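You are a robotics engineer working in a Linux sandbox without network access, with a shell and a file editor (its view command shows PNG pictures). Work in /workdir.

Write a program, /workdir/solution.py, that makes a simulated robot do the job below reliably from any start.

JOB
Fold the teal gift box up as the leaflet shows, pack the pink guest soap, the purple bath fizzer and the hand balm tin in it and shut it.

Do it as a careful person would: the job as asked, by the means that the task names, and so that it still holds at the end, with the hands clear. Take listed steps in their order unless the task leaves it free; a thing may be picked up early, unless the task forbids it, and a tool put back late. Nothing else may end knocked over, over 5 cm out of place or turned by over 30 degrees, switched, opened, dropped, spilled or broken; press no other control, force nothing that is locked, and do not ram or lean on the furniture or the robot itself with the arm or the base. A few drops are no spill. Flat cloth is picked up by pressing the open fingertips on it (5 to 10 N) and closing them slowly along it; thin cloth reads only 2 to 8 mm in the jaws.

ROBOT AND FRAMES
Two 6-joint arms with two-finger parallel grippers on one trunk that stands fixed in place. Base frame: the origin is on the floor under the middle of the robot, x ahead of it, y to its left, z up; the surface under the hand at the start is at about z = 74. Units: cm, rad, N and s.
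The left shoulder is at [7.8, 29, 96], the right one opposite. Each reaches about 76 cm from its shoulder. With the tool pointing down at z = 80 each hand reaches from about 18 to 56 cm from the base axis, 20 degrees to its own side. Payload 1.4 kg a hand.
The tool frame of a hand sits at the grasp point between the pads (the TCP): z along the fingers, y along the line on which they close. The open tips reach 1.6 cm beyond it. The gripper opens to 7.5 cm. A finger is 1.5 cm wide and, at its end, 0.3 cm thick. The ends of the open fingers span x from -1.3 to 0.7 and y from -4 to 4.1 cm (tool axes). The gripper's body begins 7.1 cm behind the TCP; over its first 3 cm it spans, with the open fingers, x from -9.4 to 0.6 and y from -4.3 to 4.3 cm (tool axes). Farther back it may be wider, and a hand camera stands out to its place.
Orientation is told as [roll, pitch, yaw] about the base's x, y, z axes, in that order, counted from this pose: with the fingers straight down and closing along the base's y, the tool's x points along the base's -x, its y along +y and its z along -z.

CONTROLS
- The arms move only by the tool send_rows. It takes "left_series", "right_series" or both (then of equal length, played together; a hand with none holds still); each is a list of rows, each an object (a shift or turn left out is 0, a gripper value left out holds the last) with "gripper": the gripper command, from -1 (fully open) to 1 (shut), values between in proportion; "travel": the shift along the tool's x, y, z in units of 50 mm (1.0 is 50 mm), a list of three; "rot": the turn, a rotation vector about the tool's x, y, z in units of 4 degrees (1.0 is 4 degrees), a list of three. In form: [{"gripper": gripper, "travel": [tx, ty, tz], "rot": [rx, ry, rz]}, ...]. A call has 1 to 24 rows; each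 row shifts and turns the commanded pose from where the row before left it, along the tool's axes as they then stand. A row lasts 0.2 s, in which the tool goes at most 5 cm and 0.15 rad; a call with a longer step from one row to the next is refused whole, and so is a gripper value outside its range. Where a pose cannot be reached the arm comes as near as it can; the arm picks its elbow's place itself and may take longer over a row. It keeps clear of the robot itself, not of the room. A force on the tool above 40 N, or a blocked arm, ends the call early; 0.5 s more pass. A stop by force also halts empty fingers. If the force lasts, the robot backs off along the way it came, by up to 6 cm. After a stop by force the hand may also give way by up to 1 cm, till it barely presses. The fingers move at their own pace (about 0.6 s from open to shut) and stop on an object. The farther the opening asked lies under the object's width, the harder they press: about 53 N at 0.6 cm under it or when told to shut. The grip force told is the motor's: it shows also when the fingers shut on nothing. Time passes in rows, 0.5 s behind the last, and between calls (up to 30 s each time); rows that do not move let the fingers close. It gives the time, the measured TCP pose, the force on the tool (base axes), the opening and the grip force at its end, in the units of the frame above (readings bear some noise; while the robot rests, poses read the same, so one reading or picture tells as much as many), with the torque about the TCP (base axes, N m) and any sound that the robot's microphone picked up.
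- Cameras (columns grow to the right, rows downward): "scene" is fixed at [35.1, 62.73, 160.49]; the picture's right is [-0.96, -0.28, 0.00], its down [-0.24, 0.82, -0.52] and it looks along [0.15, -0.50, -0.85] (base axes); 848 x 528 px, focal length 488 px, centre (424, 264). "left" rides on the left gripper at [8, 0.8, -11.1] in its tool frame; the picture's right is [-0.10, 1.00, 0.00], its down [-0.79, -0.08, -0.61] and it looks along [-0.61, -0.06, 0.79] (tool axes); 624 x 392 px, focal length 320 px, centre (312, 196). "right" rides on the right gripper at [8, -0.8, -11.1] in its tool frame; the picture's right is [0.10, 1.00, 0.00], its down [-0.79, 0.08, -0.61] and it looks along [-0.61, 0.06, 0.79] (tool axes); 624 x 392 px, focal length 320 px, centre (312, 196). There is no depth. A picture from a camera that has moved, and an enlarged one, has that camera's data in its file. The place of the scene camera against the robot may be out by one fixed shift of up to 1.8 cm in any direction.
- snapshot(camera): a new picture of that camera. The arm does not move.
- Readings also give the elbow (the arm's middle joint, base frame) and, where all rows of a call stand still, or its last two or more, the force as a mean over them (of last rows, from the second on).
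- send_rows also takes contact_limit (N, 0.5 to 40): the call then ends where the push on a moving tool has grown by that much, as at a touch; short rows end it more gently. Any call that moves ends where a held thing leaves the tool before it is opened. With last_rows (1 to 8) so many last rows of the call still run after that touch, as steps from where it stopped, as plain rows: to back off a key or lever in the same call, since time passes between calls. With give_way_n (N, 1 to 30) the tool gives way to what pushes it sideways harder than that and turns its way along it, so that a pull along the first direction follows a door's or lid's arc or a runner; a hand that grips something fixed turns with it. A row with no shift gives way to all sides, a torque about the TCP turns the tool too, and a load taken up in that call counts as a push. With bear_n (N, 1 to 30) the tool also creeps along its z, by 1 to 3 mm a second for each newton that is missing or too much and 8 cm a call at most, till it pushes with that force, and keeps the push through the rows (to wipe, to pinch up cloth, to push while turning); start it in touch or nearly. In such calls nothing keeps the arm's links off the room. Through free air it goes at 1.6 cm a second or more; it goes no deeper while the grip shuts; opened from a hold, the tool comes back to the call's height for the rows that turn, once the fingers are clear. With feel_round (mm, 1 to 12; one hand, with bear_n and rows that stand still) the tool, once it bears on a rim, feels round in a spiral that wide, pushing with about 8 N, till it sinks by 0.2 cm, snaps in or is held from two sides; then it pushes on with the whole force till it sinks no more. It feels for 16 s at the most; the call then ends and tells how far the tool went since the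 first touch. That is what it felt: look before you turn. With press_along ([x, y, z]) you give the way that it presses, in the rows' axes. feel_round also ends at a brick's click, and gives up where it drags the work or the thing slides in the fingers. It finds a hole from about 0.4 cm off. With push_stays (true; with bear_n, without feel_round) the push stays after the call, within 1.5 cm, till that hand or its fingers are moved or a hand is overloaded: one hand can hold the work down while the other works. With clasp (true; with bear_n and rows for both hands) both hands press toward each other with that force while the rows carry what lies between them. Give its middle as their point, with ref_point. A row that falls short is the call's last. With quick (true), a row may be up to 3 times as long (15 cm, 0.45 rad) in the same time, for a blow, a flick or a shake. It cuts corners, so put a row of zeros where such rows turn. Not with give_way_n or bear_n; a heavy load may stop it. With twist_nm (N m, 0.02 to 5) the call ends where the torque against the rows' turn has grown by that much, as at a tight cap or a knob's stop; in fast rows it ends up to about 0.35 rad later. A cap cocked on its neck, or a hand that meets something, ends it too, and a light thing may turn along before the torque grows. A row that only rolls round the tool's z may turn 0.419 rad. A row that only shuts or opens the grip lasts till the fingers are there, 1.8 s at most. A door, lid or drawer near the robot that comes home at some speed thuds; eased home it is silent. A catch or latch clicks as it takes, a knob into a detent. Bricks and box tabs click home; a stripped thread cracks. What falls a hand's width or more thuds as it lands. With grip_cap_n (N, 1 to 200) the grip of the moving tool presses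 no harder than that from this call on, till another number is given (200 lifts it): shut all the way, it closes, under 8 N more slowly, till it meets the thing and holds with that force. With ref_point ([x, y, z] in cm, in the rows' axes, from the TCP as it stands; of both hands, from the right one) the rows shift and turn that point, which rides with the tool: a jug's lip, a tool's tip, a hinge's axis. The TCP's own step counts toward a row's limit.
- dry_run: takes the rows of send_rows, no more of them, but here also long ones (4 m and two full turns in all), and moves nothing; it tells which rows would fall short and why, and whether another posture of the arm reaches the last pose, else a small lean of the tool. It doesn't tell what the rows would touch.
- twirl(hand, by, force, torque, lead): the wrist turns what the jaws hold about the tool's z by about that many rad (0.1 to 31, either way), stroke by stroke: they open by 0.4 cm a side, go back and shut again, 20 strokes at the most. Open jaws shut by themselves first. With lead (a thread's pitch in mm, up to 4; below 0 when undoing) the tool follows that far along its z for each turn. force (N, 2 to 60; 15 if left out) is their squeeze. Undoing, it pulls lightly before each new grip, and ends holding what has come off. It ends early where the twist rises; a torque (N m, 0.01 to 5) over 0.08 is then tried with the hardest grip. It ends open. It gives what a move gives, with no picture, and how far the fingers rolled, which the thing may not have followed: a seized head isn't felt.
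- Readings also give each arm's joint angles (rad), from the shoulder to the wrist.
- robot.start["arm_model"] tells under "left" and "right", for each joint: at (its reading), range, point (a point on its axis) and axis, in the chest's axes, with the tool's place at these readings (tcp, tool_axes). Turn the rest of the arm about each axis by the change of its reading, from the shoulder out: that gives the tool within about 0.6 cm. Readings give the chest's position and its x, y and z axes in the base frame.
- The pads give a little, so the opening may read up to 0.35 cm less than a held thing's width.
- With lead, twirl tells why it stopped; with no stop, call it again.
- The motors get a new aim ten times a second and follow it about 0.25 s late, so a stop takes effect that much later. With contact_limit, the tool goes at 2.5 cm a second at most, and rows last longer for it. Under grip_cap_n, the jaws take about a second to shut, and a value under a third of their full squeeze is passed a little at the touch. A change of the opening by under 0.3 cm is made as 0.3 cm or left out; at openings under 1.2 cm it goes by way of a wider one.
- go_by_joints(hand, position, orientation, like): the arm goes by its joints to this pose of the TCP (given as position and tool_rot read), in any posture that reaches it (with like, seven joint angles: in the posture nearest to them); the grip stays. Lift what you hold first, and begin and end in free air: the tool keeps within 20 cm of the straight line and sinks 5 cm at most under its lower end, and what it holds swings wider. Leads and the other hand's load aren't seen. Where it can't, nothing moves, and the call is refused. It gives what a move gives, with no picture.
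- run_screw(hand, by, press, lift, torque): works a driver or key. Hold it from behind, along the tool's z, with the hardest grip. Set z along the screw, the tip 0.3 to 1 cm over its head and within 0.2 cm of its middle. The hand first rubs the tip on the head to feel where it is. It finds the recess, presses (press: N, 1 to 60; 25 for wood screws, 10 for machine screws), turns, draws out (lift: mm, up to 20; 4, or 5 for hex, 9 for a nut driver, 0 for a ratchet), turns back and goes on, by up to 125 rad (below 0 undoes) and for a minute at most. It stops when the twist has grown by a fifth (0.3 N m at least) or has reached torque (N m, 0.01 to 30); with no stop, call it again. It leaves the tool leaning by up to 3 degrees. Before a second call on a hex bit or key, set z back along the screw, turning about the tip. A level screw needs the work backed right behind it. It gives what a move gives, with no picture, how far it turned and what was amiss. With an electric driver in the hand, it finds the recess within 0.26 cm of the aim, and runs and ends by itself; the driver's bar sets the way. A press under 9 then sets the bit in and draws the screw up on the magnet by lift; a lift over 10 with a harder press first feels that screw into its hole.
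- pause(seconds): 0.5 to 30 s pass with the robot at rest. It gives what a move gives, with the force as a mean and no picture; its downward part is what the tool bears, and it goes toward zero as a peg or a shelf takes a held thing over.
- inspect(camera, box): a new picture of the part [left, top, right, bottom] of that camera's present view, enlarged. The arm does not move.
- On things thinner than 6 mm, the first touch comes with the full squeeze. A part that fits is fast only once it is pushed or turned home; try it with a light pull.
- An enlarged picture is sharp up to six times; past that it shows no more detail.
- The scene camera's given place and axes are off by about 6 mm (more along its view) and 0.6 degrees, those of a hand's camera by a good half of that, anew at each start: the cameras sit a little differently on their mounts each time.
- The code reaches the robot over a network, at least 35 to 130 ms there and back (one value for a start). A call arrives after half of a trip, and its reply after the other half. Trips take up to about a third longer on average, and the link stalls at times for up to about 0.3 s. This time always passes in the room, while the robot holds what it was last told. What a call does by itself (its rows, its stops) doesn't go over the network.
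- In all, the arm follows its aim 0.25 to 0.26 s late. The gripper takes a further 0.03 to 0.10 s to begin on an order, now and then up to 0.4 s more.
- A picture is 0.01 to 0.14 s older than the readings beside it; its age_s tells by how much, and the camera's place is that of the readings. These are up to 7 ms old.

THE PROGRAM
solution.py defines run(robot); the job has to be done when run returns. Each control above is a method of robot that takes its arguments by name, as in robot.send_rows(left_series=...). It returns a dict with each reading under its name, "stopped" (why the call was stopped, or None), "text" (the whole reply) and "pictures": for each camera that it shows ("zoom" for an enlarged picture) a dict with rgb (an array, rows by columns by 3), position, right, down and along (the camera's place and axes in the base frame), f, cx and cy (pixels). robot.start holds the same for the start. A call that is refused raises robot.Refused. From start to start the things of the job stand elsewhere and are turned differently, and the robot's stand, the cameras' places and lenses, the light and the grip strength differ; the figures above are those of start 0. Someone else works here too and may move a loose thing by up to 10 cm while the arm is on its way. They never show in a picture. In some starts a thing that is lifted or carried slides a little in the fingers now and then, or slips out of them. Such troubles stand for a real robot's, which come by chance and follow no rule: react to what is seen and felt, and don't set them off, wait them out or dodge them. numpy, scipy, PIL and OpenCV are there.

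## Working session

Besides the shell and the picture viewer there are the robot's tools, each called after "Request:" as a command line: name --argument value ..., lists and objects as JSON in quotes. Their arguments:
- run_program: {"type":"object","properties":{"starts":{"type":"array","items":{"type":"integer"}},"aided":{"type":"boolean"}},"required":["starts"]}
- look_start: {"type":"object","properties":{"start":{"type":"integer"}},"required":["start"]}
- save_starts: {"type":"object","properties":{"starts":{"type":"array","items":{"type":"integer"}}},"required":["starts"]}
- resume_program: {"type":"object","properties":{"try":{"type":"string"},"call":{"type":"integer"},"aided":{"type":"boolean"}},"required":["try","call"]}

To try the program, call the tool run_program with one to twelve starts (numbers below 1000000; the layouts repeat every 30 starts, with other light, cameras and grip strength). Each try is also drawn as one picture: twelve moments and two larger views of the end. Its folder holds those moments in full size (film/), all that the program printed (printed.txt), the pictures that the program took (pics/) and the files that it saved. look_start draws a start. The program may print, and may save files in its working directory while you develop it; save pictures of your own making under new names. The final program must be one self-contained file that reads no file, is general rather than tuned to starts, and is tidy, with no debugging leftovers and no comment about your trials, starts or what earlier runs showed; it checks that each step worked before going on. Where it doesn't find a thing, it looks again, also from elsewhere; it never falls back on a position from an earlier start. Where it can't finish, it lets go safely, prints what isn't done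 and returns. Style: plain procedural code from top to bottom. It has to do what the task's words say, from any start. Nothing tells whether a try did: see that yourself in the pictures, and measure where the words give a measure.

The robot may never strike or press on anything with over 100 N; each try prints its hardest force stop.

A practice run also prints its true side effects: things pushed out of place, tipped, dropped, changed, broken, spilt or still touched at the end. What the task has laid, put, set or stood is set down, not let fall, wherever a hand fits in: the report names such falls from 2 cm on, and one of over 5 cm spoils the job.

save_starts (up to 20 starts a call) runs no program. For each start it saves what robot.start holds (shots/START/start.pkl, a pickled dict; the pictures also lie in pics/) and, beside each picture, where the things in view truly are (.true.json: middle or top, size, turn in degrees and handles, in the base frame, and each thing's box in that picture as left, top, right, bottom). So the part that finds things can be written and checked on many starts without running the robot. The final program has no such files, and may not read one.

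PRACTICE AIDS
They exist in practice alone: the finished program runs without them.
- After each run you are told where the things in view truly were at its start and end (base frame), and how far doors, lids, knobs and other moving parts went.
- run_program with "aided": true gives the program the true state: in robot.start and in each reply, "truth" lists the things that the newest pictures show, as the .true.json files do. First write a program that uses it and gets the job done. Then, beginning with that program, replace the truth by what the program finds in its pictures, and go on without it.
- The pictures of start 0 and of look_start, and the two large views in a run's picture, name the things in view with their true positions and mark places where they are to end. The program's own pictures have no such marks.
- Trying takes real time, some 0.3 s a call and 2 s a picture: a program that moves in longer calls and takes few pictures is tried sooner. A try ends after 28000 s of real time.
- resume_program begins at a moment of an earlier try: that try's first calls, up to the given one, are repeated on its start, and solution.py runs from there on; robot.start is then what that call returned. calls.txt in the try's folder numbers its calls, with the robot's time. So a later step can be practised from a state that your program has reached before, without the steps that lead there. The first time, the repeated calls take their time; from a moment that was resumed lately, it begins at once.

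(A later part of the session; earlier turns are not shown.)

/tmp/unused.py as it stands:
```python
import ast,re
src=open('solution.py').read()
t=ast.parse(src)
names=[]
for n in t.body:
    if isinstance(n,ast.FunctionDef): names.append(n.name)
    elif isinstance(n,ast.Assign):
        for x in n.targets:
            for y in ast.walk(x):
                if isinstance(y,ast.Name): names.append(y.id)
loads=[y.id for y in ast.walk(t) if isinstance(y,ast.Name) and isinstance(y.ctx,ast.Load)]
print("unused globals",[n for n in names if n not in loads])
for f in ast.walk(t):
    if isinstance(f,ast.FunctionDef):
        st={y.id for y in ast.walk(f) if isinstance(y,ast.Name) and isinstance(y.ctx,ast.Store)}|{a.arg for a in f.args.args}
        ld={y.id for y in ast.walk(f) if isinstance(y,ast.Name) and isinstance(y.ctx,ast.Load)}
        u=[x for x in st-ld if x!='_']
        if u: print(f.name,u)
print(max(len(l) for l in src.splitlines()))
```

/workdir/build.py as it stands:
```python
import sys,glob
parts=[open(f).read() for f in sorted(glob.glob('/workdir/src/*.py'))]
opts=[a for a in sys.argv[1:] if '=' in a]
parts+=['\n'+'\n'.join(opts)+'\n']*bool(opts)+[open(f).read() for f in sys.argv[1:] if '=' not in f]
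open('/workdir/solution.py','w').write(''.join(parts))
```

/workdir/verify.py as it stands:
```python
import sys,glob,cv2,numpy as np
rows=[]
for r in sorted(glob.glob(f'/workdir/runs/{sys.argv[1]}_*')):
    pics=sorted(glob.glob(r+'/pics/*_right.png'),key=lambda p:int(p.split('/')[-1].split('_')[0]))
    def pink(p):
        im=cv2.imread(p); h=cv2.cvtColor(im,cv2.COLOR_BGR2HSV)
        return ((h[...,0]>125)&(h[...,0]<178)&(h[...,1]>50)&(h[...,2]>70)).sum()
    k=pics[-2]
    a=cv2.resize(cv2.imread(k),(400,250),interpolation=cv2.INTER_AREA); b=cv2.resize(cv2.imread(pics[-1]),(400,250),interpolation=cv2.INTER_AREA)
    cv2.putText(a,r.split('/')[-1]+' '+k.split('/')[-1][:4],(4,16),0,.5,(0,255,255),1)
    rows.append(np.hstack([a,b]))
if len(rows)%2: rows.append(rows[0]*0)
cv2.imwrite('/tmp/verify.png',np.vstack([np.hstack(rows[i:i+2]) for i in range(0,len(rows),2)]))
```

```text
truly, at the start (base frame, cm): teal gift box middle [48.4, 14.4, 74.1], turned 21.0 degrees; pink guest soap middle [41.1, -20.1, 75.2], turned -31.0 degrees; teal gift box inside top [48.3, 14.6, 74.3], turned 21.0 degrees; purple bath fizzer middle [37.8, -9.7, 75.1], turned 126.0 degrees; hand balm tin middle [64.0, -11.6, 75.0], turned 118.0 degrees; teal gift box left side middle [36.9, 9.9, 74.1], turned to 0.0 degrees (shut 90.0, open 0.0); teal gift box left back ear middle [33.0, 19.9, 74.1], turned to 0.0 degrees (shut 90.0, open 0.0); teal gift box left front ear middle [40.9, -0.1, 74.1], turned to -0.0 degrees (shut 90.0, open 0.0); teal gift box back wall middle [44.4, 24.5, 74.1], turned to -0.0 degrees (shut 90.0, open 0.0); teal gift box left lid wing middle [30.0, 30.2, 74.1], turned to 0.0 degrees (shut 90.0, open 0.0); teal gift box front wall middle [52.3, 4.3, 74.1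], turned to -0.0 degrees (shut 90.0, open 0.0); teal gift box wall top middle [53.4, 1.5, 74.1], turned to -0.0 degrees (shut 90.0, open 0.0); teal gift box lid middle [40.6, 34.1, 74.1], turned to -0.0 degrees (shut 90.0, open 0.0); teal gift box inner wall middle [54.5, -1.2, 74.1], turned to -0.0 degrees (shut 90.0, open 0.0); teal gift box right side middle [59.8, 18.9, 74.1], turned to -0.0 degrees (shut 90.0, open 0.0); teal gift box right back ear middle [55.9, 28.9, 74.1], turned to 0.0 degrees (shut 90.0, open 0.0)
truly, at the end (base frame, cm): teal gift box left lid wing middle [32.5, -6.1, 77.1], turned to 98.8 degrees (shut 90.0, open 0.0); teal gift box left side middle [31.7, -6.6, 76.8], turned to 89.7 degrees (shut 90.0, open 0.0); teal gift box left back ear middle [34.2, 1.4, 76.8], turned to 89.5 degrees (shut 90.0, open 0.0); teal gift box lid middle [41.3, -5.4, 79.1], turned to 94.5 degrees (shut 90.0, open 0.0); teal gift box wall top middle [41.8, -13.9, 79.4], turned to 93.7 degrees (shut 90.0, open 0.0); teal gift box inner wall middle [41.8, -13.6, 76.8], turned to 85.5 degrees (shut 90.0, open 0.0); teal gift box lid flap middle [41.7, -13.1, 76.6], turned to 85.2 degrees (shut 90.0, open 0.0); teal gift box front wall middle [41.8, -14.3, 76.8], turned to 89.5 degrees (shut 90.0, open 0.0); teal gift box back wall middle [40.9, 2.1, 76.8], turned to 87.8 degrees (shut 90.0, open 0.0); teal gift box right side middle [51.0, -5.6, 76.8], turned to 90.0 degrees (shut 90.0, open 0.0)
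truly, parts that move: teal gift box left side turns from 90 (shut) to 0 (open) degrees: 0 at the start, 0 to 161.6 on the way, 89.7 at the end; teal gift box left back ear turns from 90 (shut) to 0 (open) degrees: 0 at the start, -78.9 to 149 on the way, 89.5 at the end; teal gift box left front ear turns from 90 (shut) to 0 (open) degrees: -0 at the start, -78.9 to 148.1 on the way, 89.6 at the end; teal gift box back wall turns from 90 (shut) to 0 (open) degrees: -0 at the start, -1.4 to 90.5 on the way, 87.8 at the end; teal gift box left lid wing turns from 90 (shut) to 0 (open) degrees: 0 at the start, 0 to 172 on the way, 98.8 at the end; teal gift box front wall turns from 90 (shut) to 0 (open) degrees: -0 at the start, -2 to 90.5 on the way, 89.5 at the end; teal gift box wall top turns from 90 (shut) to 0 (open) degrees: -0 at the start, -0.1 to 97.6 on the way, 93.7 at the end; teal gift box lid turns from 90 (shut) to 0 (open) degrees: -0 at the start, -1.2 to 94.6 on the way, 94.5 at the end
Trouble with the soap: stopped in row 6 (right hand): the held thing left the tool; the commanded pose is now the measured one.
The box is folded, packed and shut.

start 329: the program ran to its end; ended at 986 s after 449 calls; force stops 0; side effects: none; picture: runs/115_start329/film.png
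truly, at the start (base frame, cm): teal gift box middle [43.9, -1.7, 74.1], turned -25.0 degrees; pink guest soap middle [37.7, -25.6, 75.2], turned -85.0 degrees; teal gift box inside top [43.9, -1.6, 74.3], turned -25.0 degrees; purple bath fizzer middle [50.9, -35.9, 75.1], turned -27.0 degrees; hand balm tin middle [62.8, -25.0, 75.0], turned -106.0 degrees; teal gift box left side middle [32.7, 3.5, 74.1], turned to 0.0 degrees (shut 90.0, open 0.0); teal gift box left front ear middle [28.2, -6.2, 74.1], turned to -0.0 degrees (shut 90.0, open 0.0); teal gift box left back ear middle [37.3, 13.2, 74.1], turned to 0.0 degrees (shut 90.0, open 0.0); teal gift box inner wall middle [36.8, -16.9, 74.1], turned to -0.0 degrees (shut 90.0, open 0.0); teal gift box wall top middle [38.0, -14.2, 74.1], turned to -0.0 degrees (shut 90.0, open 0.0); teal gift box front wall middle [39.3, -11.5, 74.1], turned to -0.0 degrees (shut 90.0, open 0.0); teal gift box back wall middle [48.5, 8.1, 74.1], turned to -0.0 degrees (shut 90.0, open 0.0); teal gift box right front ear middle [50.4, -16.7, 74.1], turned to -0.0 degrees (shut 90.0, open 0.0); teal gift box left lid wing middle [42.8, 22.5, 74.1], turned to 0.0 degrees (shut 90.0, open 0.0); teal gift box lid middle [52.9, 17.4, 74.1], turned to 0.0 degrees (shut 90.0, open 0.0); teal gift box right side middle [55.0, -7.0, 74.1], turned to 0.0 degrees (shut 90.0, open 0.0)
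truly, at the end (base frame, cm): teal gift box left lid wing middle [33.2, -5.3, 77.2], turned to 98.3 degrees (shut 90.0, open 0.0); teal gift box left side middle [32.4, -5.8, 76.8], turned to 89.7 degrees (shut 90.0, open 0.0); teal gift box lid middle [42.0, -4.3, 79.3], turned to 93.6 degrees (shut 90.0, open 0.0); teal gift box left back ear middle [34.8, 2.3, 76.8], turned to 89.5 degrees (shut 90.0, open 0.0); teal gift box wall top middle [42.7, -12.8, 79.4], turned to 93.8 degrees (shut 90.0, open 0.0); teal gift box lid flap middle [42.6, -12.0, 76.9], turned to 86.1 degrees (shut 90.0, open 0.0); teal gift box inner wall middle [42.7, -12.5, 76.8], turned to 85.4 degrees (shut 90.0, open 0.0); teal gift box front wall middle [42.7, -13.2, 76.8], turned to 89.5 degrees (shut 90.0, open 0.0); teal gift box back wall middle [41.4, 3.2, 76.8], turned to 87.7 degrees (shut 90.0, open 0.0); teal gift box right side middle [51.7, -4.2, 76.8], turned to 89.8 degrees (shut 90.0, open 0.0)
truly, parts that move: teal gift box left side turns from 90 (shut) to 0 (open) degrees: 0 at the start, 0 to 161.5 on the way, 89.7 at the end; teal gift box left front ear turns from 90 (shut) to 0 (open) degrees: -0 at the start, -78.9 to 148.7 on the way, 89.6 at the end; teal gift box left back ear turns from 90 (shut) to 0 (open) degrees: 0 at the start, -78.9 to 157.3 on the way, 89.5 at the end; teal gift box inner wall turns from 90 (shut) to 0 (open) degrees: -0 at the start, -0 to 110.1 on the way, 85.4 at the end; teal gift box wall top turns from 90 (shut) to 0 (open) degrees: -0 at the start, -0.1 to 97.8 on the way, 93.8 at the end; teal gift box front wall turns from 90 (shut) to 0 (open) degrees: -0 at the start, -3.5 to 90.5 on the way, 89.5 at the end; teal gift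 box back wall turns from 90 (shut) to 0 (open) degrees: -0 at the start, -2.1 to 90.5 on the way, 87.7 at the end; teal gift box right front ear turns from 90 (shut) to 0 (open) degrees: -0 at the start, -78.9 to 118.6 on the way, 89.6 at the end
The box is folded, packed and shut.
```

```bash
cd /workdir && ./sm.sh | grep -v "^   strokes" | cut -c1-170
```

```text
== 115_start251
  box [53.6 13.7] 10 off [1. 0.2 0.3] edge 25.8 -1.5
   1.0@35 !! Trouble with the soap: it isn't in the fingers.
   6.0@381  STOP 873.2 stopped in row 6 (right hand): the held thing left the tool
   6.0@381 !! Trouble with the soap: stopped in row 6 (right hand): the held thing left the tool
   7.1@441 !! The box is folded, packed and shut.
== 115_start314
  box [51.2 25.3] -17 off [0.4 0.3 -0.2] edge 23.3 -4.0
   7.1@418 !! The box is folded, packed and shut.
== 115_start318
   0  MISS right 0.6 [0.94, 0.9, 0.94, 1.13, 1.77, 1.94] transit:11<survey:13
  box [40.6 12.2] 18 off [-1. 0.6 1.] edge 18.8 0.5
   7.1@381 !! The box is folded, packed and shut.
== 115_start321
  box [35.5 19.3] 8 off [0.3 -0.2 -0.4] edge 20.3 1.0
   7.1@407 !! The box is folded, packed and shut.
== 115_start322
  box [48.1 13.8] 9 off [-0.3 -0.6 -1.] edge 28.5 -7.0
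   7.1@415 !! The box is folded, packed and shut.
== 115_start323
  box [39.2 9.9] 5 off [-0.3 -0.2 -1.4] edge 24.3 4.0
   7.1@410 !! The box is folded, packed and shut.
== 115_start325
  box [45.3 12.9] -144 off [0.4 -0.4 -0.4] edge 20.3 -3.0
   1.0@35  STOP 97.1 stopped in row 9 (right hand): the held thing left the tool
   1.0@35 !! Trouble with the fizzer: stopped in row 9 (right hand): the held thing left the tool
   4.1@278  STOP 633.6 stopped in row 6 (left hand): the held thing left the tool
   4.1@278 !! Trouble with starting the front crease: stopped in row 6 (left hand): the held thing left the tool
   7.1@488 !! The box is folded, packed and shut.
== 115_start326
  box [50.9 4.7] 9 off [0.1 0.5 0.2] edge 20.0 0.0
   7.1@397 !! The box is folded, packed and shut.
== 115_start327
  box [48.8 14.1] 21 off [0.4 -0.3 0.2] edge 30.9 -6.5
   1.0@34  STOP 77.0 stopped in row 6 (right hand): the held thing left the tool
   1.0@34 !! Trouble with the soap: stopped in row 6 (right hand): the held thing left the tool
   7.1@430 !! The box is folded, packed and shut.
== 115_start329
  box [43.2 -2.3] -27 off [-0.7 -0.6 -1.8] edge 26.8 -3.0
   7.1@420 !! The box is folded, packed and shut.
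== 115_start350
  box [41.3 18.] -4 off [-0.4 0.1 -0.4] edge 28.4 6.5
   7.1@421 !! The box is folded, packed and shut.
```

```bash
cd /workdir && for f in runs/115*/steps.txt; do a=$(grep -m4 "raise_front" $f | grep -v ":21" | sed 's/ box\[[^]]*\] [^ ]* t[0-9]*//; s/^ *[0-9]* raise_front//; s/ \(fe\|side\)[+-]=[0-9-]*//g; s/ F\[[^]]*\]//' | tr '\n' '|'); echo $(basename $(dirname $f) | cut -c10-) $a; done | cut -c1-200; python3 verify.py 115; python3 build.py; python3 /tmp/unused.py; cp solution.py old/clean_115.py; wc solution.py
```

```text
251 :14 R[1. -21.8 0.] |:16 R[-1.5 -8.9 8.5] front=84 top=6 inner=5|:26 R[-2. -5.3 5.2] front=86 top=89|
314 :14 R[1. -21.6 -0.3] |:16 R[-1.3 -8.6 8.2] top=6 front=86 inner=5|:26 R[-1.9 -5.4 5.2] top=86 front=86|
318 :14 R[1.1 -21.9 -0.2] |:16 R[-1.6 -9.1 8.2] inner=5 top=6 front=82|:26 R[-1.7 -5.3 5.3] inner=11 top=85 front=86|
321 :14 R[1.3 -21.8 -0.] |:16 R[-1.3 -8.5 8.2] front=87 top=6 inner=5|:26 R[-1.9 -5.2 5.] top=92 inner=10|
322 :14 R[1.5 -21.7 0.1] |:16 R[-1. -8.8 8.3] front=86 top=6 inner=5|:26 R[-1.6 -5.5 5.] front=88 top=92|
323 :14 R[1.1 -21.7 -0.2] |:16 R[-1.4 -8.8 8.3] front=85 top=6 inner=5|:26 R[-2.1 -5.2 5.2] front=88 top=84|
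325 :14 R[1.1 -21.6 -0.2] |:16 R[-1.5 -8.6 8.3] front=85 top=6 inner=5|:26 R[-2.1 -5.2 5.1] front=89 top=88|
326 :14 R[1.2 -21.7 -0.] |:16 R[-1.1 -8.9 8.3] front=85 top=6 inner=5|:26 R[-1.6 -5.2 5.3] front=87 top=87|
327 :14 R[1.1 -21.5 -0.1] |:16 R[-1.2 -8.7 8.4] front=85 top=6 inner=5|:26 R[-1.9 -5.1 4.9] front=88 top=92|
329 :14 R[1.3 -21.3 0.2] |:16 R[-1.6 -8.5 8.2] inner=4 top=6 front=88|:26 R[-2.3 -5.6 5.2] top=92|
350 :14 R[1.1 -21.5 -0.1] |:16 R[-1.6 -8.7 8.1] front=86 top=6 inner=5|:26 R[-2.2 -5.6 5.1] front=87 top=90|
unused globals ['run']
139
 1857 12068 90637 solution.py
```

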